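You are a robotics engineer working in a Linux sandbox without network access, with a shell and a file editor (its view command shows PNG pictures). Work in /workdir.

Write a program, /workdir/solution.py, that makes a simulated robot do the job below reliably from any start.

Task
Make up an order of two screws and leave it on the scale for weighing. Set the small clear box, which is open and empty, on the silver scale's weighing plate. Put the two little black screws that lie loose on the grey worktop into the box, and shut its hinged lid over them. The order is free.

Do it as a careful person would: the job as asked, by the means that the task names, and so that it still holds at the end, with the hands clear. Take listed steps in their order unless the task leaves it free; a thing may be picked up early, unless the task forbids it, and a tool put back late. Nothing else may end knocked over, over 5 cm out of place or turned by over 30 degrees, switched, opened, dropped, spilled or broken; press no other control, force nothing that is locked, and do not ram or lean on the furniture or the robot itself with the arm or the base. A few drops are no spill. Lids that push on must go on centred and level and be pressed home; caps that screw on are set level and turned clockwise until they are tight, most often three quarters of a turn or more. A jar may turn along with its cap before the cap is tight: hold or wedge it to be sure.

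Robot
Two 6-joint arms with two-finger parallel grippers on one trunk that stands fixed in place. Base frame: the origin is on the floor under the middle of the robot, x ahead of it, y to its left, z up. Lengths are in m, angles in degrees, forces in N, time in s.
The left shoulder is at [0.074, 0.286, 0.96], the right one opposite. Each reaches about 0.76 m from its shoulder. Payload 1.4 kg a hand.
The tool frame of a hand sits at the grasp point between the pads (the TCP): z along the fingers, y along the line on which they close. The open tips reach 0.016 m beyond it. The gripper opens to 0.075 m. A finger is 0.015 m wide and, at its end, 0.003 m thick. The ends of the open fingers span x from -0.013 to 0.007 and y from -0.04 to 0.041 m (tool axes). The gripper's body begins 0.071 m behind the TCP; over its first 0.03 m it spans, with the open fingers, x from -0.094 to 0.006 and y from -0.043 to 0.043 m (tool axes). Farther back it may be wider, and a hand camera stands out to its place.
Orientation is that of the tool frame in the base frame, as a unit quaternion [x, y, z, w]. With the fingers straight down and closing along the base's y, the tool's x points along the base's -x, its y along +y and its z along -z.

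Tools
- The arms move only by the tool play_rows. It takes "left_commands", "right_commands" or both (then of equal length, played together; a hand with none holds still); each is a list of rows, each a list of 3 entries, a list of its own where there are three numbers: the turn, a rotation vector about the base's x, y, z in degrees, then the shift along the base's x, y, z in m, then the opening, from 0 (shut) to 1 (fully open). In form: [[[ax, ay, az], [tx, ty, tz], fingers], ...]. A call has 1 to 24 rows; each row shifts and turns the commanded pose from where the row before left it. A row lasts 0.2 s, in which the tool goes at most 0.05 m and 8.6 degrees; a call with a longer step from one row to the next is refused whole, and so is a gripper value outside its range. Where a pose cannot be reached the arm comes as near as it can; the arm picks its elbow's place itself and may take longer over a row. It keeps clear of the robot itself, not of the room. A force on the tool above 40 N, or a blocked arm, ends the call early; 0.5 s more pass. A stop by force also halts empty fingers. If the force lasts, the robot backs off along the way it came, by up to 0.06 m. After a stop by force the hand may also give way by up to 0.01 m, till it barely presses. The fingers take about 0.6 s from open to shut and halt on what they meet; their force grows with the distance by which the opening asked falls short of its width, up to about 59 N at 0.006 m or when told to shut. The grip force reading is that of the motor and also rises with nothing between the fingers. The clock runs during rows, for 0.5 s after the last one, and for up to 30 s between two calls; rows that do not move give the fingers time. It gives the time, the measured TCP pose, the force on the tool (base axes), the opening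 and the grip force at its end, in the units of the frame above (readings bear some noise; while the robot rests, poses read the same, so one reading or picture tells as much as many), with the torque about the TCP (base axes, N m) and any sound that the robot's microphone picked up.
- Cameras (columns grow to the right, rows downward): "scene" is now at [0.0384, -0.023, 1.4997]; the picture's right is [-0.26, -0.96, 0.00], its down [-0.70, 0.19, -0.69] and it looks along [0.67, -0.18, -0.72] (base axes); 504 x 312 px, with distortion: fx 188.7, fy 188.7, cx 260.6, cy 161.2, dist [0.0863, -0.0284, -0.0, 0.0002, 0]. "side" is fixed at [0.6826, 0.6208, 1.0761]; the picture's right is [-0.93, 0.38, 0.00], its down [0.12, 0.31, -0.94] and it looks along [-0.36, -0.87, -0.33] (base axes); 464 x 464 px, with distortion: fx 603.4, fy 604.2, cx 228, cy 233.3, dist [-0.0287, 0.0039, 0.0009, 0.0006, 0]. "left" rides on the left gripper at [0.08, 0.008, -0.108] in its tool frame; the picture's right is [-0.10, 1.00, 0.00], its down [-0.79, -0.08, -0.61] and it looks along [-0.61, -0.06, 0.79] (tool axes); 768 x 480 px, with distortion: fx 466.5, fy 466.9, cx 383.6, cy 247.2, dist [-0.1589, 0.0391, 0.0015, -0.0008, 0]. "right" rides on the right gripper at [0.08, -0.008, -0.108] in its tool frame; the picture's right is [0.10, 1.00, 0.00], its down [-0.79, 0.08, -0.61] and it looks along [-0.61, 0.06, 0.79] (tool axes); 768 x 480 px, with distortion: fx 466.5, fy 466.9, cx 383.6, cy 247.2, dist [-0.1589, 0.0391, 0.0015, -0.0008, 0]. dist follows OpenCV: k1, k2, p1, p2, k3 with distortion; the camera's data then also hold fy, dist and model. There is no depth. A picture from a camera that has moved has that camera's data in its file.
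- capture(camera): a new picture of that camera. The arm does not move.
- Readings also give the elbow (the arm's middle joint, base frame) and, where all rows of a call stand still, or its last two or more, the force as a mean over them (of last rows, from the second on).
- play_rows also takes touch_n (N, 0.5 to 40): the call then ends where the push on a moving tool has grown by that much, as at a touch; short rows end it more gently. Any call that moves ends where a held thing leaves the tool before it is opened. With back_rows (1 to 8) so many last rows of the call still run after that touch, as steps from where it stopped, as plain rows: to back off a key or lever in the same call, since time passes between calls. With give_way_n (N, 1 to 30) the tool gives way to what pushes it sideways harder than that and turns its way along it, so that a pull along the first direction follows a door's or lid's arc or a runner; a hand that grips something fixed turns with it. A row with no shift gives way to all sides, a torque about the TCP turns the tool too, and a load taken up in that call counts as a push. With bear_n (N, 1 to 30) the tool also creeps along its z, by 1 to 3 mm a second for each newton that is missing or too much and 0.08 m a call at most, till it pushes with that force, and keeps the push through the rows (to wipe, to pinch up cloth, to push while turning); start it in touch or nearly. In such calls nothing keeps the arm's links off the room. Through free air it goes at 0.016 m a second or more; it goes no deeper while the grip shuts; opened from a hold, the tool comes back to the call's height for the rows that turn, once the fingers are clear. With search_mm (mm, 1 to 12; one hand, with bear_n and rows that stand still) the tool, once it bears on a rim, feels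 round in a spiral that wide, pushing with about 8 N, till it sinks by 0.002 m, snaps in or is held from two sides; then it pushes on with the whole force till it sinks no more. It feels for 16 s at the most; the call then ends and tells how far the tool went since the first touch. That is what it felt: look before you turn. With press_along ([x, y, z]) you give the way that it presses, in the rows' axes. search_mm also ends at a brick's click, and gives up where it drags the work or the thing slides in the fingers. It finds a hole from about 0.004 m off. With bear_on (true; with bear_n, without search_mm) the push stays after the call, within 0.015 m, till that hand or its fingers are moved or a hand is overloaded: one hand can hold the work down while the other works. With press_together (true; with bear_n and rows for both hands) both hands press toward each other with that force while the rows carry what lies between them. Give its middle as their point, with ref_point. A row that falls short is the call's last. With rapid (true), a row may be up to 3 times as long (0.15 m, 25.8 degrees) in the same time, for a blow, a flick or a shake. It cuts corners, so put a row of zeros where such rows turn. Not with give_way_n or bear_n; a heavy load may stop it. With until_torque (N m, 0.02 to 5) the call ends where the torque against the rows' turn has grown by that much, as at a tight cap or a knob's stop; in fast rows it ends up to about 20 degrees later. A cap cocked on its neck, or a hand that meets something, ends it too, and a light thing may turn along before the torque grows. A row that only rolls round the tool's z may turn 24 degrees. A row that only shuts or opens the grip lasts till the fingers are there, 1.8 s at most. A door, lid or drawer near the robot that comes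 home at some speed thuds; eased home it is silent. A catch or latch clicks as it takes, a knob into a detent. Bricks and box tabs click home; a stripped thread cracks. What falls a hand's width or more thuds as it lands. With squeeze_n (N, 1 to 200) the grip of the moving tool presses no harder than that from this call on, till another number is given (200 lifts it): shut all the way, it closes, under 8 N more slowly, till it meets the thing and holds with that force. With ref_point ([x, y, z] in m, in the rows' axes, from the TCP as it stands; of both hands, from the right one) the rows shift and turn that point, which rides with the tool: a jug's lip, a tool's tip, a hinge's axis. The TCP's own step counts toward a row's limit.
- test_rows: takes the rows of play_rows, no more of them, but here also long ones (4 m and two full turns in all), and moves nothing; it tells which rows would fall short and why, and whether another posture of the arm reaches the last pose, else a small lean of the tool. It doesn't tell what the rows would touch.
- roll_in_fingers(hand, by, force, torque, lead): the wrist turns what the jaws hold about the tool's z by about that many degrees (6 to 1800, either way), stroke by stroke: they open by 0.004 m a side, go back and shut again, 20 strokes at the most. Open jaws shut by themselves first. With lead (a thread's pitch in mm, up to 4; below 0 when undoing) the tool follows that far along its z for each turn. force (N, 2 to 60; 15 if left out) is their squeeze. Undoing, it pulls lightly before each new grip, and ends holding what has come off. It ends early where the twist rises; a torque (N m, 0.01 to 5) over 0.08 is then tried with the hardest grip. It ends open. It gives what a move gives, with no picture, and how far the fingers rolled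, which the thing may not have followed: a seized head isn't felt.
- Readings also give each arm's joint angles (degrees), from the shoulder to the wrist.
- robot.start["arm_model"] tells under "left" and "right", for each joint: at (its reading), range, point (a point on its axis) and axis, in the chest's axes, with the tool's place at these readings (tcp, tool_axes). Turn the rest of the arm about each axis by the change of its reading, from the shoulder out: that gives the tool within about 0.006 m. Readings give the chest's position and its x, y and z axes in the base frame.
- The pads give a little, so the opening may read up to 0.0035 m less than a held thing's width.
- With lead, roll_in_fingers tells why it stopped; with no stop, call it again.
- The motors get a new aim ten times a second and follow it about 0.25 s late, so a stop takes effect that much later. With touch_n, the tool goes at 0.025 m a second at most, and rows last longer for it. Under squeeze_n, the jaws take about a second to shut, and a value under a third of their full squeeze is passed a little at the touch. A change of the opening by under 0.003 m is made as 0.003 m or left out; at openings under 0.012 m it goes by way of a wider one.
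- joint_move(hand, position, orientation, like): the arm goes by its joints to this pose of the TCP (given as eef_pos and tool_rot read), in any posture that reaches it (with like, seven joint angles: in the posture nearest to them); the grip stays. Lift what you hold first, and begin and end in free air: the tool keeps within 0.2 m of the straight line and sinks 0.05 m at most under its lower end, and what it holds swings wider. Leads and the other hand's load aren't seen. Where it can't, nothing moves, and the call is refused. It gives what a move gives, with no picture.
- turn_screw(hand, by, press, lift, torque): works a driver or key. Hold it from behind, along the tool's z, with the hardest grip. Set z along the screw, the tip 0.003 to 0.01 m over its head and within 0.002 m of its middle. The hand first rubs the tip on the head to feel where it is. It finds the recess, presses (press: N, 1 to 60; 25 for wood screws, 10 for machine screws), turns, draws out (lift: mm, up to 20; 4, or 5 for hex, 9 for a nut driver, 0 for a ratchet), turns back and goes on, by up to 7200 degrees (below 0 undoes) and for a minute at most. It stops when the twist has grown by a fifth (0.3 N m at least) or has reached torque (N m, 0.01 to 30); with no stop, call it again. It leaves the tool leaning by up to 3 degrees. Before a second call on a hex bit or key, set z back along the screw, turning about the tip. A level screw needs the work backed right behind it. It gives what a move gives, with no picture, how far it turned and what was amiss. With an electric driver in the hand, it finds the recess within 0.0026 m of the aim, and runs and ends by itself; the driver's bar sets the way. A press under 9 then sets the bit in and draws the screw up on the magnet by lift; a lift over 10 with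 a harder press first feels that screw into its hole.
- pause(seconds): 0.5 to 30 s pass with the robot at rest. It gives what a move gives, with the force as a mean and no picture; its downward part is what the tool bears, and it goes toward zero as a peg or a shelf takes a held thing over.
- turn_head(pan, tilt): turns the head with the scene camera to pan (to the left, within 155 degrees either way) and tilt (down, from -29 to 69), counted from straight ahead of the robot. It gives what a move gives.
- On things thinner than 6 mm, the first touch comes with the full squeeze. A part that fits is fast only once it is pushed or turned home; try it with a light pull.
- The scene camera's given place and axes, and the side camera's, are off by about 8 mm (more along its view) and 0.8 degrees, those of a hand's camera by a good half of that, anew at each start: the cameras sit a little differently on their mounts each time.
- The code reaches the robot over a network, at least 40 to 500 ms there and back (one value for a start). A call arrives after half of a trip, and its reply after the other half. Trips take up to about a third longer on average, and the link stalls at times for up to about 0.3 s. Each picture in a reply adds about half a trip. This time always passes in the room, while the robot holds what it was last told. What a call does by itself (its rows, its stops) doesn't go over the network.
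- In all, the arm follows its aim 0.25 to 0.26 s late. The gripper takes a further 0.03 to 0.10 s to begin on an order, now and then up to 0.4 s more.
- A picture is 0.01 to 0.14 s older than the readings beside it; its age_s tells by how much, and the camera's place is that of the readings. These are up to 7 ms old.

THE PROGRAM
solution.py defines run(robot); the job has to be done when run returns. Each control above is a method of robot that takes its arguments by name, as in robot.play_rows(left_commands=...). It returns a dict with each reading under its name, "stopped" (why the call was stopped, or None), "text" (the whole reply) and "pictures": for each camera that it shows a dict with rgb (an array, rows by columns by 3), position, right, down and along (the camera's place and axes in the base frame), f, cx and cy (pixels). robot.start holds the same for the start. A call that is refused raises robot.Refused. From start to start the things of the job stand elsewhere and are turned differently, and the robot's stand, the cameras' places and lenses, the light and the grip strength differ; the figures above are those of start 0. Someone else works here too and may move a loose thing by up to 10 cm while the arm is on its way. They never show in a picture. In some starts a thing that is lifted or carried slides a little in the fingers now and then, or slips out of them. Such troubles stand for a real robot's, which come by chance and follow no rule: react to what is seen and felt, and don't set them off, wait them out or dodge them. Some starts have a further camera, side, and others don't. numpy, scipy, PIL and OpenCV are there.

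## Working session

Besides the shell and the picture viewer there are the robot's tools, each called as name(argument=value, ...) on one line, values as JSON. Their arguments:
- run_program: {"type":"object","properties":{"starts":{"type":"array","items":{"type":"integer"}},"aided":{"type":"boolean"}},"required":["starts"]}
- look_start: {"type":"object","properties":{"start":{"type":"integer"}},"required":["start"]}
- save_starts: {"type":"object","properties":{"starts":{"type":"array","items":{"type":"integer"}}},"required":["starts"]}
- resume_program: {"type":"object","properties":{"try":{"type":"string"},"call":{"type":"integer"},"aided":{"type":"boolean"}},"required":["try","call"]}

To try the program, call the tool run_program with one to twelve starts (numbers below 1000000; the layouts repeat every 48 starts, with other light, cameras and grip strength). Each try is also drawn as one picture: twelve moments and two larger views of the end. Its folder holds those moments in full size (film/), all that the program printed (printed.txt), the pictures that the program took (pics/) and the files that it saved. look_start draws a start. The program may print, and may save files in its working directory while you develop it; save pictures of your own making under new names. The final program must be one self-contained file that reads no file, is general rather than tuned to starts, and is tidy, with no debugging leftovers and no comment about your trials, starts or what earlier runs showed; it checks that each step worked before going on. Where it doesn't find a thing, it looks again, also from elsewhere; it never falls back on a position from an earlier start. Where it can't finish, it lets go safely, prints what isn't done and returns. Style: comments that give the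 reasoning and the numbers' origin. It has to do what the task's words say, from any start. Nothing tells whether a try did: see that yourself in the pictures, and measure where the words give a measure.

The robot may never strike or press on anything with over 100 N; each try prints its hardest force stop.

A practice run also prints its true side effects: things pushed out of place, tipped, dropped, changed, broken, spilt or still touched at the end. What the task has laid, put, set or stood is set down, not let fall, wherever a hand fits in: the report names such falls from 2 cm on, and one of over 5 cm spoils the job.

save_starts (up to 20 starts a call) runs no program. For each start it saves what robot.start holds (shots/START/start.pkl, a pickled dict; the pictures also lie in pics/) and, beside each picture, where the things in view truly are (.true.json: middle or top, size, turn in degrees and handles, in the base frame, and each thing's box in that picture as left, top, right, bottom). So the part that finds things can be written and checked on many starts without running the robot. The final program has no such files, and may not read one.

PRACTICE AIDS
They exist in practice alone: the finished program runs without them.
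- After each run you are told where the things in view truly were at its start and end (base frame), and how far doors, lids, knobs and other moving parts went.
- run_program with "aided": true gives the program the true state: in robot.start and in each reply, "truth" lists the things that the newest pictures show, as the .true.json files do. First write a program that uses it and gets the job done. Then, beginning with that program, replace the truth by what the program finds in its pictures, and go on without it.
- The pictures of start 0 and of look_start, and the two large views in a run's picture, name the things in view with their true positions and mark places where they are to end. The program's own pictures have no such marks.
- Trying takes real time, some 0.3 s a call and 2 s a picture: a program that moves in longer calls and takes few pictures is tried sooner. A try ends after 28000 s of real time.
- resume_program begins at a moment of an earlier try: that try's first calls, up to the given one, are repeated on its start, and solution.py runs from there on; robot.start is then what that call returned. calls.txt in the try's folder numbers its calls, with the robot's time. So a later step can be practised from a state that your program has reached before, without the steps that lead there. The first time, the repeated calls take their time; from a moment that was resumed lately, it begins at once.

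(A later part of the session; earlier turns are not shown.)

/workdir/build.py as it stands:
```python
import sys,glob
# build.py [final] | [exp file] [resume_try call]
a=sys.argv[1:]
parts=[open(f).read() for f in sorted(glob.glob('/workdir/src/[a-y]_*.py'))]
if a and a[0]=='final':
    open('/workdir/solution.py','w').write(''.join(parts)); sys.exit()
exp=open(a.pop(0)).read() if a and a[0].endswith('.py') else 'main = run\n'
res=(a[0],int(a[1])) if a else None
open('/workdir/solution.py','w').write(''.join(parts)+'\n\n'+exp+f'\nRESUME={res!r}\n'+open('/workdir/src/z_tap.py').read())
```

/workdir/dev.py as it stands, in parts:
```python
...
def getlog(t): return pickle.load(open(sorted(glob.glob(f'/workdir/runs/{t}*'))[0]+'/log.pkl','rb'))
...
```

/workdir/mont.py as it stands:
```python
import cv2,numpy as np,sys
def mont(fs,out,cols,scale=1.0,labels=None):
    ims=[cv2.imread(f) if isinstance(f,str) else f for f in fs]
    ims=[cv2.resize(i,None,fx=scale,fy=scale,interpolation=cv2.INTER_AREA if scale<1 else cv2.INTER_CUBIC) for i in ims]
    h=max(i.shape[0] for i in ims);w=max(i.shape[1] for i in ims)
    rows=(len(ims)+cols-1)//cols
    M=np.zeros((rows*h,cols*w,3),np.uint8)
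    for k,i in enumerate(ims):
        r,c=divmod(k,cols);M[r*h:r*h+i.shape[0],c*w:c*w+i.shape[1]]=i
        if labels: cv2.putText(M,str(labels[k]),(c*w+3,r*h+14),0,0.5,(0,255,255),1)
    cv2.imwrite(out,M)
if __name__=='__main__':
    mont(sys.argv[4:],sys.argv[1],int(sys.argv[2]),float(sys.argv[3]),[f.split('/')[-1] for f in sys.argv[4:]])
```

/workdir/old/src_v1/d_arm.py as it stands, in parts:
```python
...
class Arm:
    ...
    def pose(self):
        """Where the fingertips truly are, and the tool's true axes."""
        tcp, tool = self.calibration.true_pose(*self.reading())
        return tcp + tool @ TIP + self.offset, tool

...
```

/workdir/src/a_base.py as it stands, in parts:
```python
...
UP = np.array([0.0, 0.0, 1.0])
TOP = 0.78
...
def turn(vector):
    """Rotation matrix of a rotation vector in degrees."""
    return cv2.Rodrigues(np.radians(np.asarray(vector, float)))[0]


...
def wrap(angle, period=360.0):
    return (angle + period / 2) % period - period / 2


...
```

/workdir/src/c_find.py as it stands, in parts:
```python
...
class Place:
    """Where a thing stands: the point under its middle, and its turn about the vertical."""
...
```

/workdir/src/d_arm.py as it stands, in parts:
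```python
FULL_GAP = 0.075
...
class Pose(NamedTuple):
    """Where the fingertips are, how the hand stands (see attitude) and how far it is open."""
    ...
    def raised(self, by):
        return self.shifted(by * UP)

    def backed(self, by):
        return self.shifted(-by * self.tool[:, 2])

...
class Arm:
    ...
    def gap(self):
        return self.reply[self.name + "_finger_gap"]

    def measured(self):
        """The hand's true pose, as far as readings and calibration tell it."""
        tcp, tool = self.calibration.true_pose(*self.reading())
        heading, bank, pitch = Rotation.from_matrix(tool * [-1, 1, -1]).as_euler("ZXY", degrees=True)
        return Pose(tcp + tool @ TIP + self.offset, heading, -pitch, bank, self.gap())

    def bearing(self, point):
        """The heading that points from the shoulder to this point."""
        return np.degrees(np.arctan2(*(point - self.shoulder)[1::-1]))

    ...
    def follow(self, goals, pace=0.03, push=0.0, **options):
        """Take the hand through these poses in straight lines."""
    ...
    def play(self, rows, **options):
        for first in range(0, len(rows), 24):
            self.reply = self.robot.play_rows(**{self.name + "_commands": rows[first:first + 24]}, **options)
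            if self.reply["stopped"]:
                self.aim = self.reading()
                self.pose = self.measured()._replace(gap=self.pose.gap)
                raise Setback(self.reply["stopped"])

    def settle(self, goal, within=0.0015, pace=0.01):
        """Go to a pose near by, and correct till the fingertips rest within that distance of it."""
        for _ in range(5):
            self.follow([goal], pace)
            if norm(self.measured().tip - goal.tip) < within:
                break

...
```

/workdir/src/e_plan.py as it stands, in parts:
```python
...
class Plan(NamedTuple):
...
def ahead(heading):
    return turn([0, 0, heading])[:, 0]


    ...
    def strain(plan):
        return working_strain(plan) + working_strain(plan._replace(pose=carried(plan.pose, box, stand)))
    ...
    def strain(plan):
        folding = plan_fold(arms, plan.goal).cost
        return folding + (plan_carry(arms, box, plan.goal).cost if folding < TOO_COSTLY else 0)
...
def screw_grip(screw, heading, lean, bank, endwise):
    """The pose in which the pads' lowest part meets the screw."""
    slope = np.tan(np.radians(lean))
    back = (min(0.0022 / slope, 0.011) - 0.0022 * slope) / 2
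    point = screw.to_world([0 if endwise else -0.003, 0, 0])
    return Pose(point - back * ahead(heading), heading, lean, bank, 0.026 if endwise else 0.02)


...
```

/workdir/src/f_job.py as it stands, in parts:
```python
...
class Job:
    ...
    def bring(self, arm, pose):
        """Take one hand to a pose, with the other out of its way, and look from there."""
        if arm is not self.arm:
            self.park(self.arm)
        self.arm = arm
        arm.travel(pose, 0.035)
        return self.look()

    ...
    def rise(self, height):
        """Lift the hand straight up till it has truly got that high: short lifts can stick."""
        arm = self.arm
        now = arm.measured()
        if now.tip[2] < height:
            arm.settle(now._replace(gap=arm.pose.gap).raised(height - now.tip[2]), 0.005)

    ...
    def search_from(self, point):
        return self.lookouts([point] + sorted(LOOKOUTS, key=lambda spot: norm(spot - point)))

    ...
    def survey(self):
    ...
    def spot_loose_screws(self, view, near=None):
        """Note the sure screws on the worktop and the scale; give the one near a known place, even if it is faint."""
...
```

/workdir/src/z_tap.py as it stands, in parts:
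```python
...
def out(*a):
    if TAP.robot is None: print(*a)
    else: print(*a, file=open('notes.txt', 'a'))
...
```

```bash
cd /workdir && cat dev.py | head -80; cat n.sh pv.py; ls runs | tail -20; for d in runs/021* runs/022*; do echo $d; grep -E '^T|!!' $d/notes.txt | cut -c1-130 | head -60; done
```

```text
import pickle,sys,time,glob,os
from mont import mont
for f in sorted(glob.glob('/workdir/src/[a-y]_*.py')): exec(compile(open(f).read(),f,'exec'))
_run=globals().get('run')
RESUME=None
exec(open('/workdir/src/z_tap.py').read())
np.set_printoptions(precision=2,suppress=True,linewidth=220)
def getlog(t): return pickle.load(open(sorted(glob.glob(f'/workdir/runs/{t}*'))[0]+'/log.pkl','rb'))
def replayer(t,loud=True):
    L=getlog(t); tap=Tap(None,L,len(L)-1); tap.loud=loud
    return tap
def ortho(V,z,xr,yr,res,grid=0.02):
    X,Y=np.meshgrid(np.arange(*xr,res),np.arange(*yr,res)); P=np.dstack([X,Y,np.full_like(X,z)]).astype(np.float32)
    acc=0;w=0
    for v in V:
        uv=v.project(P); m=cv2.remap(v.free,uv,None,0).astype(float)[...,None]
        acc=acc+m*cv2.remap(v.rgb[...,::-1].copy(),uv,None,cv2.INTER_CUBIC); w=w+m
    im=(255*(acc/np.maximum(w,1)/255)**0.7).astype(np.uint8)
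    if grid:
        for x in np.arange(np.ceil(xr[0]/grid)*grid,xr[1]-res,grid):
            for y in np.arange(np.ceil(yr[0]/grid)*grid,yr[1]-res,grid):
                cv2.circle(im,(int(round((x-xr[0])/res)),int(round((y-yr[0])/res))),1,(0,0,255) if abs(x*10-round(x*10))<1e-6 or abs(y*10-round(y*10))<1e-6 else (0,255,0),-1)
    return im
def overlay(v,P,size=400,span=0.06,c=None,gamma=0.7,dots=True):
    X=P.mean(0) if c is None else c; m=v.project(X); w=span*v.focal/np.linalg.norm(X-v.place); k=size/2/w
    A=np.array([[k,0,size/2-k*m[0]],[0,k,size/2-k*m[1]]])
    im=cv2.warpAffine((255*(v.rgb[...,::-1]/255.)**gamma).astype(np.uint8),A,(size,size),flags=cv2.INTER_CUBIC)
    if dots:
        for p in v.project(P): cv2.circle(im,tuple(np.round(A@np.r_[p,1]).astype(int)),1,(0,0,255),-1)
    return im
def finger_points(v):
    place,axes=v.calibration.mount()
    share=np.linspace(0,1,4)[:,None,None]
    pts=(FINGER[:-1]+share*np.diff(FINGER,axis=0)).reshape(-1,3)
    pts=np.concatenate([(pts+[0,v.gap/2,0])*[1,s,1] for s in(-1,1)])
    return ((pts-place)@axes)@v.axes.T+v.place
def pic(L,k,cam=None,gamma=0.7):
    p=L[k][2]['pictures']; p=p[cam or list(p)[0]]
    return (255*(p['rgb'][...,::-1]/255.)**gamma).astype(np.uint8)
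#!/bin/bash
# n.sh TRY PATTERN : short notes
for d in /workdir/runs/$1*; do echo "== $(basename $d)"; grep -E "$2" $d/notes.txt | sed 's/ F \[[^]]*\]//; s/  */ /g' | cut -c1-${3:-140}; done
exec(open('/workdir/dev.py').read())
L=getlog(sys.argv[1]); ks=[int(k) for k in sys.argv[4:]] or [k for k,e in enumerate(L) if e[0]=='capture']
mont([pic(L,k) for k in ks],'/workdir/v/a.png',int(sys.argv[2]),float(sys.argv[3]),ks)
016_start8
017_start8
018_start0
018_start3
018_start42
018_start8
019_start18
019_start3
019_start31
019_start43
019_start45
019_start7
020_start18
020_start31
020_start45
020_start7
021_start31
021_start7
022_start43
022_start8
runs/021_start31
T #21 rel -91 lean 20 err 0.1 -0.5 1.2 g1 10.6 6.8 g2 10.6 6.8 ok 1
T #34 rel -124 lean 20 err -0.7 0.7 0.4 g1 10.8 7.2 g2 10.8 7.2 ok 1
T #45 rel -149 lean 34 err 0.8 -1.8 0.4 g1 4.8 4.2 g2 4.8 4.2 ok 1
T #59 rel -145 lean 28 err 0.7 -0.3 0.7 g1 4.6 7.7 g2 4.6 7.7 ok 1
T #69 rel 162 lean 40 err 0.4 -0.9 0.2 g1 4.4 46.0 g2 4.4 46.0 ok 1
T #80 rel 144 lean 40 err -0.3 -1.5 0.5 g1 5.1 8.2 g2 5.1 8.2 ok 1
#89 !! stopped in row 1 (left hand): the held thing left the tool; the commanded pose is now the measured one
T setback stopped in row 1 (left hand): the held thing left the tool; the commanded pose is now the measured one
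#97 !! stopped in row 1 (left hand): the held thing left the tool; the commanded pose is now the measured one
T setback stopped in row 1 (left hand): the held thing left the tool; the commanded pose is now the measured one
T #104 rel -34 lean 28 err 0.1 -1.1 1.0 g1 4.6 35.0 g2 4.6 35.0 ok 1
#113 !! stopped in row 1 (left hand): the held thing left the tool; the commanded pose is now the measured one
T setback stopped in row 1 (left hand): the held thing left the tool; the commanded pose is now the measured one
T #120 rel -43 lean 34 err -1.2 -1.4 0.7 g1 4.2 48.3 g2 4.2 48.3 ok 1
#129 !! stopped in row 1 (left hand): the held thing left the tool; the commanded pose is now the measured one
T setback stopped in row 1 (left hand): the held thing left the tool; the commanded pose is now the measured one
T #138 rel -47 lean 28 err 0.8 1.0 0.1 g1 4.0 0.5 g2 0.0 30.0 ok 1
T #156 rel -80 lean 34 err -0.5 -0.7 -0.4 g1 11.0 3.5 g2 11.0 3.5 ok 1
#166 !! stopped in row 2 (left hand): the held thing left the tool; the commanded pose is now the measured one
T #166 rel -22 lean 40 err 0.4 -0.0 0.8 g1 4.4 46.3 g2 4.4 46.3 ok 0
T #174 rel -77 lean 28 err 2.2 -1.4 1.6 g1 10.6 19.2 g2 10.6 19.2 ok 1
T #184 rel -31 lean 34 err 2.6 1.4 1.1 g1 4.4 44.0 g2 4.4 44.0 ok 1
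T #198 rel -38 lean 34 err -0.7 0.4 -0.5 g1 4.8 4.1 g2 4.8 4.1 ok 1
T #212 rel -172 lean 28 err 1.2 -0.4 0.6 g1 4.8 5.4 g2 4.8 5.4 ok 1
T #225 rel -14 lean 40 err -0.2 1.3 -0.2 g1 3.3 0.1 g2 2.2 9.2 ok 1
T #237 rel 50 lean 34 err 1.6 -0.1 1.5 g1 4.0 0.1 g2 0.0 30.1 ok 1
T #248 rel -42 lean 34 err 0.6 0.0 0.0 g1 5.3 5.0 g2 5.3 5.0 ok 1
T #259 rel 2 lean 40 err 0.9 0.1 -0.4 g1 4.8 4.8 g2 4.8 4.8 ok 1
T #270 rel -169 lean 34 err 0.4 -0.4 0.2 g1 4.8 5.6 g2 4.8 5.6 ok 1
T #284 rel -12 lean 34 err -0.6 0.7 -0.2 g1 3.3 0.1 g2 2.2 9.3 ok 1
#294 !! stopped in row 1 (left hand): the held thing left the tool; the commanded pose is now the measured one
T #294 rel 9 lean 40 err 0.2 0.1 0.3 g1 4.0 52.4 g2 4.0 52.4 ok 0
T #307 rel 30 lean 34 err 0.8 0.9 1.1 g1 3.5 0.4 g2 2.2 8.3 ok 1
#317 !! stopped in row 1 (left hand): the held thing left the tool; the commanded pose is now the measured one
T setback stopped in row 1 (left hand): the held thing left the tool; the commanded pose is now the measured one
T #326 rel -20 lean 40 err 0.2 -1.9 0.3 g1 5.1 8.6 g2 5.1 8.6 ok 1
T #337 rel 9 lean 40 err 0.1 1.1 1.0 g1 3.5 0.0 g2 2.2 8.8 ok 1
#348 !!  heard: thud
T #350 rel -17 lean 28 err 0.5 1.3 1.1 g1 4.0 0.1 g2 0.0 30.5 ok 1
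runs/021_start7
T #22 rel -140 lean 40 err -0.4 -2.5 1.5 g1 4.0 0.1 g2 0.0 32.7 ok 1
T #41 rel -19 lean 20 err 2.7 -4.8 18.3 g1 4.0 0.1 g2 0.0 33.0 ok 1
T #64 rel 55 lean 20 err -8.1 1.0 15.4 g1 0.8 1.0 g2 0.0 35.1 ok 1
runs/022_start43
T #25 rel -73 lean 40 err 0.1 -1.6 1.4 g1 10.0 0.2 g2 5.3 6.7 ok 1 0 f8
T #36 rel -16 lean 20 err 1.4 -0.2 1.4 g1 4.9 3.5 g2 4.9 3.5 ok 1 0 f4
T #47 rel -42 lean 40 err -0.3 -2.0 1.3 g1 5.3 8.3 g2 5.3 8.3 ok 1 0 f7
#60 !! stopped in row 1 (left hand): the held thing left the tool; the commanded pose is now the measured one
T #61 rel -90 lean 28 err -1.8 0.2 1.2 g1 9.9 52.7 g2 9.9 52.7 ok 1 1 f53
T #77 rel -46 lean 20 err -0.1 1.1 1.9 g1 9.9 1.1 g2 4.3 23.3 ok 1 0 f24
T #87 rel 30 lean 20 err 0.4 -0.5 0.7 g1 4.9 3.3 g2 4.9 3.3 ok 1 0 f3
T #98 rel 4 lean 28 err 0.5 -1.2 0.4 g1 4.8 4.6 g2 4.8 4.6 ok 1 0 f5
T #112 rel -68 lean 20 err -0.2 -0.9 1.8 g1 10.9 7.9 g2 10.9 7.9 ok 1 0 f7
#122 !! stopped in row 1 (left hand): the held thing left the tool; the commanded pose is now the measured one
T #123 rel -94 lean 34 err -0.1 -0.1 0.3 g1 9.7 53.7 g2 9.7 53.7 ok 1 1 f54
T #137 rel -46 lean 34 err 1.2 0.2 0.5 g1 9.5 0.6 g2 2.4 0.0 ok 0 0 f0
T #149 rel 62 lean 20 err 0.2 -1.4 1.9 g1 10.9 8.6 g2 10.9 8.6 ok 1 0 f9
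T #162 rel 44 lean 34 err -0.4 -0.6 0.7 g1 5.1 7.7 g2 5.1 7.7 ok 1 0 f8
T #173 rel 45 lean 28 err -1.7 0.3 0.6 g1 4.9 5.9 g2 4.9 5.9 ok 1 0 f6
T #185 rel 66 lean 28 err 1.3 1.1 1.1 g1 10.2 0.4 g2 4.9 3.5 ok 1 0 f4
T #195 rel -2 lean 40 err -1.3 0.4 0.6 g1 4.8 5.5 g2 4.8 5.5 ok 1 0 f6
T #205 rel 57 lean 20 err -0.3 -0.4 1.6 g1 10.7 5.8 g2 10.7 5.8 ok 1 0 f6
T #219 rel 102 lean 28 err -1.4 0.7 0.4 g1 10.7 7.7 g2 10.7 7.7 ok 1 0 f8
T #229 rel 117 lean 20 err -0.2 0.1 1.4 g1 10.5 9.0 g2 10.5 9.0 ok 1 0 f8
T #242 rel 61 lean 34 err 1.8 -1.9 1.3 g1 10.9 8.8 g2 10.9 8.8 ok 1 0 f9
T #252 rel 115 lean 34 err 0.1 -0.5 1.1 g1 10.7 6.9 g2 10.7 6.9 ok 1 0 f7
T #263 rel 58 lean 34 err 0.0 -0.6 1.5 g1 9.7 0.6 g2 4.9 4.2 ok 1 0 f4
T #277 rel 52 lean 40 err -0.8 1.6 0.4 g1 9.5 0.1 g2 4.4 16.5 ok 1 0 f24
T #291 rel -5 lean 34 err -0.3 0.2 0.8 g1 4.9 2.9 g2 4.9 2.9 ok 1 0 f3
#301 !! stopped in row 1 (left hand): the held thing left the tool; the commanded pose is now the measured one
T #302 rel 46 lean 28 err -1.2 -0.7 1.6 g1 9.9 0.1 g2 4.8 5.0 ok 1 1 f5
#314 !! stopped in row 1 (left hand): the held thing left the tool; the commanded pose is now the measured one
T #315 rel 51 lean 34 err -2.1 -1.6 0.5 g1 9.4 0.0 g2 3.7 52.5 ok 1 1 f6
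T #329 rel 6 lean 20 err -3.1 0.5 1.6 g1 4.9 5.5 g2 4.9 5.5 ok 1 0 f5
T #339 rel -2 lean 20 err 0.6 -0.5 1.3 g1 4.8 5.7 g2 4.8 5.7 ok 1 0 f6
T #352 rel -13 lean 28 err 1.5 0.2 0.4 g1 4.8 6.4 g2 4.8 6.4 ok 1 0 f6
T #362 rel 8 lean 28 err 1.1 -0.6 0.9 g1 5.3 4.8 g2 5.3 4.8 ok 1 0 f5
T #372 rel -7 lean 34 err -0.8 -1.1 0.1 g1 4.9 2.8 g2 4.9 2.8 ok 1 0 f3
T #382 rel 22 lean 20 err -1.1 -0.3 1.7 g1 4.8 4.8 g2 4.8 4.8 ok 1 0 f5
#392 !! stopped in row 1 (left hand): the held thing left the tool; the commanded pose is now the measured one
#393 !!  heard: thud, thud
T #393 rel 13 lean 28 err -0.9 0.0 0.7 g1 4.3 55.5 g2 4.3 55.5 ok 0 1 f0
runs/022_start8
T #23 rel -48 lean 28 err 0.1 0.7 1.6 g1 10.4 0.0 g2 2.2 0.7 ok 0 0 f1
```

```bash
cd /workdir && cat > /tmp/a.py <<'E'
exec(open('/workdir/dev.py').read())
L=getlog('022_start43')
for k in list(range(58,63))+list(range(120,125))+[300,301,302,303,313,314,315,316,391,392,393]+[35,36,86,87]:
    n,kw,r=L[k]
    rows=kw.get('left_commands')
    print(k,n,len(rows) if rows else '', [round(x[2]*75,1) for x in rows][-3:] if rows else '', 't',r.get('time_s'),'gap',r.get('left_finger_gap'),'f',r.get('left_finger_force'),'F',r.get('left_contact_force'),'z',r.get('left_eef_pos',[0,0,0])[2], 'STOP' if r.get('stopped') else '')
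print(L[60][2]['text'])
E
python3 /tmp/a.py
```

```text
58 play_rows 1 [26.0] t 82.4 gap 0.0262 f 0.1 F [4.6, -2.2, -1.2] z 0.8074 
59 play_rows 3 [26.0, 26.0, 26.0] t 83.8 gap 0.0264 f 0.5 F [-0.9, 0.8, 3.5] z 0.7999 
60 play_rows 1 [9.8] t 85.7 gap 0.0099 f 52.7 F [-0.6, -0.6, 0.7] z 0.8006 STOP
61 play_rows 2 [9.8, 9.8] t 86.8 gap 0.0099 f 52.9 F [0.0, -0.1, -2.9] z 0.8114 
62 play_rows 3 [9.8, 9.8, 9.8] t 88.1 gap 0.0099 f 52.8 F [5.3, -2.0, -0.9] z 0.8142 
120 play_rows 1 [26.0] t 159.4 gap 0.0258 f 0.0 F [-5.8, 3.6, 1.1] z 0.8099 
121 play_rows 3 [26.0, 26.0, 26.0] t 160.7 gap 0.0258 f 0.3 F [-3.5, 1.0, 4.6] z 0.8003 
122 play_rows 1 [9.8] t 162.6 gap 0.0097 f 53.7 F [-0.7, 0.5, 0.7] z 0.801 STOP
123 play_rows 2 [9.8, 9.8] t 163.7 gap 0.0097 f 53.6 F [0.8, -0.4, -2.2] z 0.8117 
124 play_rows 2 [9.8, 9.8] t 164.8 gap 0.0097 f 53.9 F [4.9, -2.1, -1.5] z 0.8133 
300 play_rows 1 [9.8] t 382.0 gap 0.0099 f 0.1 F [-4.5, 1.3, 3.9] z 0.8005 
301 play_rows 1 [4.6] t 383.2 gap 0.0048 f 5.0 F [-0.8, 0.9, 1.9] z 0.8007 STOP
302 play_rows 2 [4.6, 4.6] t 384.3 gap 0.0048 f 4.3 F [-0.4, 0.9, -2.7] z 0.8112 
303 play_rows 10 [4.6, 4.6, 4.6] t 387.0 gap 0.0048 f 5.2 F [1.4, 0.5, -0.5] z 0.8157 
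313 play_rows 1 [9.8] t 399.4 gap 0.0094 f 0.0 F [0.1, 0.4, 3.6] z 0.8015 
314 play_rows 1 [4.6] t 401.6 gap 0.0037 f 52.5 F [0.6, -1.4, -0.3] z 0.8028 STOP
315 play_rows 2 [4.6, 4.6] t 402.8 gap 0.0046 f 5.6 F [0.6, 0.1, -2.9] z 0.8117 
316 play_rows 9 [4.6, 4.6, 4.6] t 405.3 gap 0.0046 f 5.4 F [-1.3, 1.9, -0.2] z 0.8125 
391 play_rows 3 [20.0, 20.0, 20.0] t 497.1 gap 0.0197 f 0.1 F [-4.4, 1.3, 3.7] z 0.8009 
392 play_rows 1 [4.6] t 499.4 gap 0.0043 f 55.5 F [-0.3, -0.1, 0.1] z 0.8018 STOP
393 play_rows 2 [4.6, 4.6] t 501.0 gap 0.0041 f 0.2 F [0.9, 1.1, -1.5] z 0.8163 
35 play_rows 1 [4.6] t 53.6 gap 0.0049 f 3.5 F [0.6, -0.9, 3.4] z 0.7999 
36 play_rows 2 [4.6, 4.6] t 54.7 gap 0.0049 f 3.2 F [1.1, 0.5, -3.4] z 0.8072 
86 play_rows 1 [4.6] t 118.8 gap 0.0049 f 3.3 F [-1.4, -0.2, 3.1] z 0.7999 
87 play_rows 2 [4.6, 4.6] t 119.9 gap 0.0049 f 3.0 F [2.7, -1.8, -0.7] z 0.8126 
time_s: 85.7
left_eef_pos: [0.5302, 0.1599, 0.8006]
left_tool_rot: [-0.193, 0.95, 0.028, 0.244]
left_contact_force: [-0.6, -0.6, 0.7]
left_mean force: [-0.22, -0.02, 2.88]
left_ft_torque: [-0.02, 0.03, -0.02]
left_finger_gap: 0.0099
left_finger_force: 52.7
left_joint angles: [19.1, 43.5, 0.0, 87.6, 25.5, 106.8, 38.7]
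left_elbow: [0.251, 0.2342, 1.151]
right_eef_pos: [0.2834, -0.2995, 0.9739]
right_tool_rot: [0.003, 1.0, 0.0, -0.002]
right_contact_force: [0.4, -0.2, 1.5]
right_mean force: [1.0, 0.17, 0.0]
right_ft_torque: [0.0, -0.03, -0.01]
right_finger_gap: 0.0097
right_finger_force: 0.1
right_joint angles: [0.0, -0.8, 0.0, 106.8, 74.2, 90.0, 0.4]
right_elbow: [0.0761, -0.2998, 1.224]
left joints allow a turn about the tool's z of: [160.0, -80.0]
chest position: [0.0, 0.0, 0.9601]
chest axes: [[1.0, 0.0, 0.0], [0.0, 1.0, 0.0], [0.0, 0.0, 1.0]]
head pan, tilt: [-25.8, 60.2]
stopped in row 1 (left hand): the held thing left the tool; the commanded pose is now the measured one
```

```bash
cd /workdir && cat > exp/p2.py <<'E'
def main(robot):
    rng = np.random.default_rng(int(abs(robot.start['left_eef_pos'][0]) * 1e4) + 1)
    j = Job(robot); j.survey(); room = j.room
    screw = max(j.loose, key=lambda s: s.point[1] + (s.score > 0.9)); arm = j.arms[1]
    home = np.array([room.scale.point[0] + 0.0, room.scale.point[1] + 0.175, TOP])
    force = lambda: arm.reply['left_finger_force']
    def ask(gaps, moving):
        t = arm.reply['time_s']
        arm.pose = arm.pose._replace(gap=gaps[-1])
        rows = [[[0, 0, 0], [0, 0, (-0.0003 if k % 2 == 0 else 0.0003) * moving], g / FULL_GAP] for k, g in enumerate(gaps)]
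        if moving: arm.aim = (arm.aim[0] + sum(np.array(r[1]) for r in rows), arm.aim[1])
        st = ''
        try: arm.play(rows)
        except Setback: st = 'S'
        return f"[{gaps[-1]*1000:.1f}>{arm.gap()*1000:.1f}/{force():.0f}{st} {arm.reply['time_s']-t:.1f}s]"
    for trial in range(45):
        try:
            for _ in range(50):
                heading, lean = arm.bearing(screw.point) + rng.uniform(-45, 45), rng.choice([20, 28, 34, 40])
                if arm.strain(Pose(screw.point + 0.01 * UP, heading, lean, gap=0.02), Pose(screw.point, heading, lean, gap=0.02).backed(0.035)) < 1.5: break
            else: return
            v = j.bring(arm, Pose(screw.point, heading, lean, gap=0.02).backed(0.035))
            seen = j.spot_loose_screws(v, screw)
            if seen is None:
                j.loose = []; out('T lost', len(robot.log))
                for v in j.search_from(screw.point):
                    j.spot_loose_screws(v); c = [s for s in j.loose if s.point[1] > -0.05]
                    if c: screw = c[0]; break
                else: return
                continue
            screw = seen; rel = wrap(screw.yaw - heading); endwise = abs(wrap(rel, 180)) > 50
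            grip = screw_grip(screw, heading, lean, 0, endwise)
            arm.settle(grip.raised(0.009)); arm.follow([grip.raised(-0.002)], 0.004, push=True)
            err = (arm.measured().tip - grip.tip) @ turn([0, 0, heading]) * 1000
            mode = rng.choice(['steps', 'moving', 'movingsteps']); log = ''
            moving = 'moving' in mode
            for g, via in ((0.0100, (0.0162, 0.0131)), (0.0046, (0.0069,)), (0.0015, ())) if endwise else ((0.0046, (0.0139, 0.0108, 0.0077)), (0.0015, ())):
                log += ask([*(v for v in via if 'steps' in mode and v > g + 0.003), g], moving)
                if force() > 15:
                    log += ask([g + 0.0045], 0) + ask([g], 0)
                if force() > 2.3: break
            k = len(robot.log)
            ok = False; st = 0
            if force() > 2.3 and arm.gap() > 0.001:
                up = grip._replace(gap=arm.pose.gap)
                try:
                    arm.follow([up.raised(0.012)], 0.01)
                    new = up._replace(tip=home, heading=arm.bearing(home) + rng.uniform(-35, 35))
                    arm.follow([new.raised(0.014)], 0.02); ok = force() > 2
                    if ok: 
                        arm.follow([new], 0.006, push=True); screw = Place(*(home + 0.003 * ahead(new.heading))[:2], TOP, 0)
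                except Setback: st += 2
            out(f'T #{k} {mode} rel {rel:.0f} l{lean} e {err[0]:.1f} {err[1]:.1f} {err[2]:.1f} {log} ok{int(ok)} {st} f{force():.0f}')
            arm.grip(0.02); j.rise(TOP + 0.02)
        except Setback as e:
            out('T setback', e); j.rise(TOP + 0.03)
E
python3 build.py exp/p2.py
```

```text
(no output)
```

run_program(starts=[43,31])

```text
start 43: the program ran to its end; ended at 395 s after 284 calls; force stops 0; side effects: none; picture: runs/023_start43/film.png
truly, at the start (base frame, m): clear screw box middle [0.47, -0.206, 0.785], turned -101.0 degrees; kitchen scale pan top [0.522, 0.01, 0.798], turned -90.0 degrees; motor screw middle [0.522, -0.225, 0.783], turned 120.0 degrees; screw box top [0.47, -0.206, 0.784], turned -101.0 degrees; motor screw middle [0.547, 0.132, 0.783], turned -127.0 degrees; screw box lid middle [0.502, -0.212, 0.8], turned to 150.0 degrees (shut 0.0, open 150.0); kitchen scale tare button middle [0.418, -0.045, 0.799], slid to -0.0 (shut 0.0, open 0.002); kitchen scale middle [0.504, 0.01, 0.789], turned -90.0 degrees; top drawer middle [0.511, 0.01, 0.668], slid to 0.0 (shut 0.0, open 0.365); motor screw middle [0.688, 0.155, 0.892], turned -70.0 degrees; top second parts cabinet drawer middle [0.715, 0.058, 1.015], slid to 0.0 (shut 0.0, open 0.125); top third parts cabinet drawer middle [0.715, -0.039, 1.015], slid to 0.0 (shut 0.0, open 0.125); middle second parts cabinet drawer middle [0.715, 0.058, 0.917], slid to 0.0 (shut 0.0, open 0.125); middle third parts cabinet drawer middle [0.715, -0.039, 0.917], slid to 0.0 (shut 0.0, open 0.125)
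truly, at the end (base frame, m): clear screw box middle [0.47, -0.206, 0.785], turned -101.0 degrees; kitchen scale pan top [0.522, 0.01, 0.798], turned -90.0 degrees; motor screw middle [0.522, -0.225, 0.783], turned 120.0 degrees; screw box top [0.47, -0.206, 0.784], turned -101.0 degrees; motor screw middle [0.372, 0.398, 0.752], turned 119.0 degrees; screw box lid middle [0.502, -0.212, 0.8], turned to 150.0 degrees (shut 0.0, open 150.0); kitchen scale tare button middle [0.418, -0.045, 0.799], slid to -0.0 (shut 0.0, open 0.002); kitchen scale middle [0.504, 0.01, 0.789], turned -90.0 degrees; middle right parts cabinet drawer middle [0.715, -0.136, 0.917], slid to 0.0 (shut 0.0, open 0.125); bench brush middle [0.25, 0.59, 0.764], turned -80.0 degrees; steel parts dish middle [0.545, 0.45, 0.767], turned -90.0 degrees; cell tester middle [0.4, 0.57, 0.765], turned -99.0 degrees; top right parts cabinet drawer middle [0.715, -0.136, 1.015], slid to 0.0 (shut 0.0, open 0.125); bottom right parts cabinet drawer middle [0.715, -0.136, 0.82], slid to 0.0 (shut 0.0, open 0.125); top drawer middle [0.511, 0.01, 0.668], slid to 0.0 (shut 0.0, open 0.365); middle third parts cabinet drawer middle [0.715, -0.039, 0.917], slid to 0.0 (shut 0.0, open 0.125)
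truly, parts that move: screw box lid turns from 0 (shut) to 150 (open) degrees: 150 at the start, 150 to 150 on the way, 150 at the end; kitchen scale tare button slides from 0 (shut) to 2 (open) mm: -0 at the start, -0 to -0 on the way, -0 at the end; top drawer slides from 0 (shut) to 365 (open) mm: 0 at the start, 0 to 0 on the way, 0 at the end; top second parts cabinet drawer slides from 0 (shut) to 125 (open) mm: 0 at the start, 0 to 0 on the way, 0 at the end; top third parts cabinet drawer slides from 0 (shut) to 125 (open) mm: 0 at the start, 0 to 0 on the way, 0 at the end; middle second parts cabinet drawer slides from 0 (shut) to 125 (open) mm: 0 at the start, 0 to 0 on the way, 0 at the end; middle third parts cabinet drawer slides from 0 (shut) to 125 (open) mm: 0 at the start, 0 to 0 on the way, 0 at the end; top right parts cabinet drawer slides from 0 (shut) to 125 (open) mm: 0 at the start, 0 to 0 on the way, 0 at the end

start 31: the program ran to its end; ended at 757 s after 476 calls; force stops 0; side effects: none; picture: runs/023_start31/film.png
truly, at the start (base frame, m): clear screw box middle [0.566, -0.096, 0.785], turned 178.0 degrees; kitchen scale pan top [0.594, 0.06, 0.798], turned -90.0 degrees; motor screw middle [0.619, -0.123, 0.783], turned -99.0 degrees; screw box top [0.566, -0.096, 0.784], turned 178.0 degrees; motor screw middle [0.587, 0.247, 0.783], turned -101.0 degrees; screw box lid middle [0.565, -0.128, 0.8], turned to 150.0 degrees (shut 0.0, open 150.0); kitchen scale tare button middle [0.49, 0.005, 0.799], slid to -0.0 (shut 0.0, open 0.002); kitchen scale middle [0.576, 0.06, 0.789], turned -90.0 degrees; top drawer middle [0.561, 0.06, 0.668], slid to 0.0 (shut 0.0, open 0.365)
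truly, at the end (base frame, m): clear screw box middle [0.566, -0.096, 0.785], turned 178.0 degrees; kitchen scale pan top [0.594, 0.06, 0.798], turned -90.0 degrees; motor screw middle [0.619, -0.123, 0.783], turned -99.0 degrees; screw box top [0.566, -0.096, 0.784], turned 178.0 degrees; motor screw middle [0.577, 0.245, 0.783], turned -147.0 degrees; screw box lid middle [0.565, -0.128, 0.8], turned to 150.0 degrees (shut 0.0, open 150.0); kitchen scale middle [0.576, 0.06, 0.789], turned -90.0 degrees; kitchen scale tare button middle [0.49, 0.005, 0.799], slid to -0.0 (shut 0.0, open 0.002); steel parts dish middle [0.595, 0.5, 0.767], turned -90.0 degrees; middle left parts cabinet drawer middle [0.765, 0.205, 0.917], slid to 0.0 (shut 0.0, open 0.125); small servo middle [0.747, 0.203, 0.806], turned -80.0 degrees; top left parts cabinet drawer middle [0.765, 0.205, 1.015], slid to 0.0 (shut 0.0, open 0.125); bottom left parts cabinet drawer middle [0.765, 0.205, 0.82], slid to 0.0 (shut 0.0, open 0.125); top drawer middle [0.561, 0.06, 0.668], slid to 0.0 (shut 0.0, open 0.365); middle second parts cabinet drawer middle [0.765, 0.108, 0.917], slid to 0.0 (shut 0.0, open 0.125); small servo middle [0.747, 0.106, 0.806], turned -80.0 degrees
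truly, parts that move: screw box lid turns from 0 (shut) to 150 (open) degrees: 150 at the start, 150 to 150 on the way, 150 at the end; kitchen scale tare button slides from 0 (shut) to 2 (open) mm: -0 at the start, -0 to -0 on the way, -0 at the end; top drawer slides from 0 (shut) to 365 (open) mm: 0 at the start, 0 to 0 on the way, 0 at the end; top right parts cabinet drawer slides from 0 (shut) to 125 (open) mm: 0 at the start, 0 to 0 on the way, 0 at the end; middle right parts cabinet drawer slides from 0 (shut) to 125 (open) mm: 0 at the start, 0 to 0 on the way, 0 at the end; bottom right parts cabinet drawer slides from 0 (shut) to 125 (open) mm: 0 at the start, 0 to 0 on the way, 0 at the end; middle third parts cabinet drawer slides from 0 (shut) to 125 (open) mm: 0 at the start, 0 to 0 on the way, 0 at the end; top third parts cabinet drawer slides from 0 (shut) to 125 (open) mm: 0 at the start, 0 to 0 on the way, 0 at the end
```

```bash
cd /workdir && for d in runs/023*; do echo $d; grep -E '^T|thud' $d/notes.txt | cut -c3-150; done
```

```text
runs/023_start31
#24 movingsteps rel -73 l28 e -0.6 -0.2 1.5 [10.0>10.6/0 1.8s][4.6>5.5/2 1.2s][1.5>2.6/1 2.1s] ok0 0 f1
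lost 28
#37 movingsteps rel -103 l28 e 0.9 -1.4 1.6 [10.0>9.9/48 1.7s][14.5>14.1/0 1.7s][10.0>9.9/48 1.1s] ok0 2 f49
#45 movingsteps rel -139 l34 e -1.7 -0.7 0.0 [4.6>5.1/3 1.9s] ok1 0 f2
#55 movingsteps rel -138 l20 e -0.3 0.7 1.4 [4.6>5.3/7 1.9s] ok1 0 f6
#67 steps rel -104 l20 e -0.0 -0.2 0.2 [10.0>9.9/49S 2.4s][14.5>14.7/0 1.3s][10.0>10.6/5 1.2s] ok1 0 f5
#79 movingsteps rel -78 l28 e -0.7 -1.1 0.1 [10.0>10.6/6 1.7s] ok1 0 f6
#89 steps rel -94 l34 e -0.2 -0.1 -0.4 [10.0>10.6/9 1.7s] ok1 0 f8
#100 steps rel -95 l20 e -1.0 0.3 1.6 [10.0>10.8/5 1.7s] ok1 0 f5
#110 movingsteps rel -82 l20 e -0.9 -0.2 1.0 [10.0>11.0/7 1.7s] ok1 0 f7
#124 moving rel -116 l28 e -1.7 1.8 -0.4 [10.0>10.6/24 1.2s][14.5>14.5/0 2.0s][10.0>9.0/0 1.1s][4.6>3.7/0 1.4s][1.5>1.1/0 1.6s] ok0 0 f0
lost 128
#137 steps rel -71 l28 e -0.8 0.9 1.0 [10.0>10.6/22 1.9s][14.5>14.5/0 1.5s][10.0>10.8/9 1.1s] ok1 0 f10
#147 steps rel -135 l40 e -0.0 -0.6 1.3 [4.6>4.8/4 2.3s] ok1 0 f4
#158 steps rel 149 l40 e 0.8 -1.5 0.2 [4.6>5.3/7 1.9s] ok1 0 f7
#170 steps rel 163 l40 e 0.6 0.2 0.2 [4.6>5.1/0S 2.1s][1.5>2.2/6 2.8s] ok1 0 f7
#181 steps rel -176 l40 e -2.0 -0.1 0.0 [4.6>4.8/4 1.8s] ok1 0 f4
#193 moving rel -159 l28 e -1.2 0.0 1.2 [4.6>4.2/52S 2.3s][9.1>8.6/1 1.6s][4.6>5.5/4S 2.8s] ok1 0 f8
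#204 moving rel 138 l28 e -2.3 -1.1 0.1 [4.6>4.8/4 1.2s] ok0 2 f0
#213 movingsteps rel 143 l20 e -1.3 0.4 1.5 [4.6>4.6/4 2.5s] ok0 0 f0
#223 moving rel -103 l40 e 1.2 1.7 0.7 [10.0>10.8/5 1.4s] ok1 0 f4
#235 movingsteps rel -145 l40 e 0.1 -0.6 0.9 [4.6>4.4/50 2.3s][9.1>8.8/0 1.3s][4.6>5.3/16S 1.6s] ok0 0 f0
#245 movingsteps rel 178 l28 e 0.6 -0.1 0.9 [4.6>5.1/3 2.0s] ok1 0 f3
#256 steps rel -128 l20 e -1.8 -0.5 0.9 [10.0>10.1/1 1.7s][4.6>4.8/4 1.2s] ok1 0 f3
#267 steps rel 143 l20 e 1.2 -2.2 0.5 [4.6>5.3/6 1.6s] ok1 0 f6
#277 steps rel -166 l28 e 0.1 1.6 0.3 [4.6>4.8/4 2.6s] ok1 0 f4
#288 movingsteps rel -133 l34 e 2.3 2.6 0.5 [4.6>4.4/0 1.8s][1.5>1.8/0 1.9s] ok0 0 f0
#296 steps rel 170 l34 e 1.8 -3.3 1.1 [4.6>5.1/6 1.9s] ok1 0 f6
#312 movingsteps rel -91 l28 e 3.1 2.9 1.6 [10.0>9.9/49 1.6s][14.5>14.7/0 1.3s][10.0>10.6/6 1.3s] ok1 0 f5
#333 steps rel -155 l34 e -3.8 4.6 1.0 [4.6>5.5/0 1.9s][1.5>1.5/52S 2.8s][6.0>5.3/0 1.2s][1.5>2.2/0 2.1s] ok0 0 f0
#349 moving rel -143 l28 e 18.2 -3.3 4.9 [4.6>4.4/0 1.3s][1.5>1.5/0 1.5s] ok0 0 f0
#366 steps rel -110 l34 e 23.1 10.7 10.0 [10.0>9.0/0 1.6s][4.6>5.1/0 1.3s][1.5>11.0/0 1.5s] ok0 0 f0
lost 374
#387 steps rel -129 l34 e 30.3 6.2 13.3 [10.0>9.0/0 1.7s][4.6>5.1/0 1.5s][1.5>2.4/0 1.6s] ok0 0 f0
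#403 moving rel -142 l28 e -13.5 1.1 0.3 [4.6>5.1/2 1.2s][1.5>2.2/2 1.9s] ok0 0 f2
lost 411
lost 415
#427 movingsteps rel -176 l40 e 38.3 -18.6 24.7 [4.6>5.3/0 1.8s][1.5>2.2/0 1.9s] ok0 0 f0
#438 movingsteps rel -146 l34 e -14.4 2.9 -0.0 [4.6>5.7/1 2.1s][1.5>1.1/2 2.0s] ok0 0 f2
lost 446
lost 450
#463 movingsteps rel -102 l34 e 44.7 32.1 19.8 [10.0>10.6/0 1.7s][4.6>4.8/0 1.2s][1.5>1.8/0 2.1s] ok0 0 f0
lost 467
lost 471
lost 475
runs/023_start43
lost 18
#26 steps rel 58 l20 e -1.8 0.2 1.2 [10.0>9.9/3 1.6s] ok0 0 f0
#36 movingsteps rel 12 l28 e 0.6 1.4 0.2 [4.6>4.6/6 2.3s] ok1 0 f5
#47 moving rel 69 l40 e -1.2 0.6 0.1 [10.0>10.5/8 1.1s] ok1 0 f8
#57 moving rel 78 l28 e 2.3 -0.7 1.6 [10.0>10.9/9 1.2s] ok1 0 f9
#67 steps rel 93 l28 e -0.1 1.0 0.5 [10.0>10.7/4 1.5s] ok1 0 f5
#77 steps rel 85 l20 e -0.2 1.1 1.5 [10.0>10.5/6 1.5s] ok1 0 f5
#89 steps rel 129 l28 e -0.2 0.2 -0.1 [10.0>9.2/0 1.6s][4.6>4.9/4 1.1s] ok1 0 f4
#99 movingsteps rel -159 l40 e 1.2 1.3 0.1 [4.6>5.3/8 1.8s] ok1 0 f8
#110 moving rel -142 l40 e -1.4 2.0 0.1 [4.6>5.3/4 1.1s] ok1 0 f5
#122 moving rel -106 l34 e 0.8 1.1 1.5 [10.0>9.9/53S 1.4s][14.5>14.8/0 1.1s][10.0>10.5/5 1.1s] ok1 0 f6
#133 moving rel -72 l20 e 0.0 -0.2 1.6 [10.0>10.9/9 1.1s] ok1 0 f9
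#147 steps rel -6 l28 e 0.5 0.6 1.1 [4.6>4.9/2 2.5s][1.5>3.9/24 1.7s][6.0>5.8/0 1.4s][1.5>4.3/24 2.0s] ok1 0 f24
#157 movingsteps rel -3 l34 e -0.7 -0.1 0.8 [4.6>4.9/3 1.8s] ok1 0 f3
#167 movingsteps rel -17 l28 e -0.6 -0.4 1.3 [4.6>4.9/4 1.8s] ok1 0 f4
#180 movingsteps rel 14 l20 e -1.1 -0.6 1.5 [4.6>4.9/2 1.5s][1.5>4.1/24 1.4s][6.0>6.5/2 1.4s][1.5>4.1/56 1.2s] ok1 0 f24
#190 steps rel 35 l20 e -2.2 -1.6 1.0 [4.6>5.4/5 1.8s] ok1 0 f5
#202 steps rel -12 l28 e -0.5 -0.4 0.8 [4.6>5.4/0S 2.4s][1.5>2.4/7 1.5s] ok1 0 f8
#214 steps rel -150 l20 e 0.7 1.3 2.2 [4.6>4.3/55S 3.4s][9.1>8.5/0 1.4s][4.6>4.9/4 1.1s] ok1 0 f4
#226 movingsteps rel 13 l20 e 1.2 1.7 1.1 [4.6>4.8/5 1.6s] ok1 0 f5
#240 movingsteps rel -4 l40 e 1.0 -0.9 0.8 [4.6>4.8/5 1.7s] ok1 0 f5
#256 movingsteps rel 11 l40 e -0.1 -0.5 0.4 [4.6>5.6/0 1.8s][1.5>4.4/30 2.4s][6.0>5.4/2 1.8s][1.5>2.0/0 1.7s] ok0 0 f0
lost 260
```

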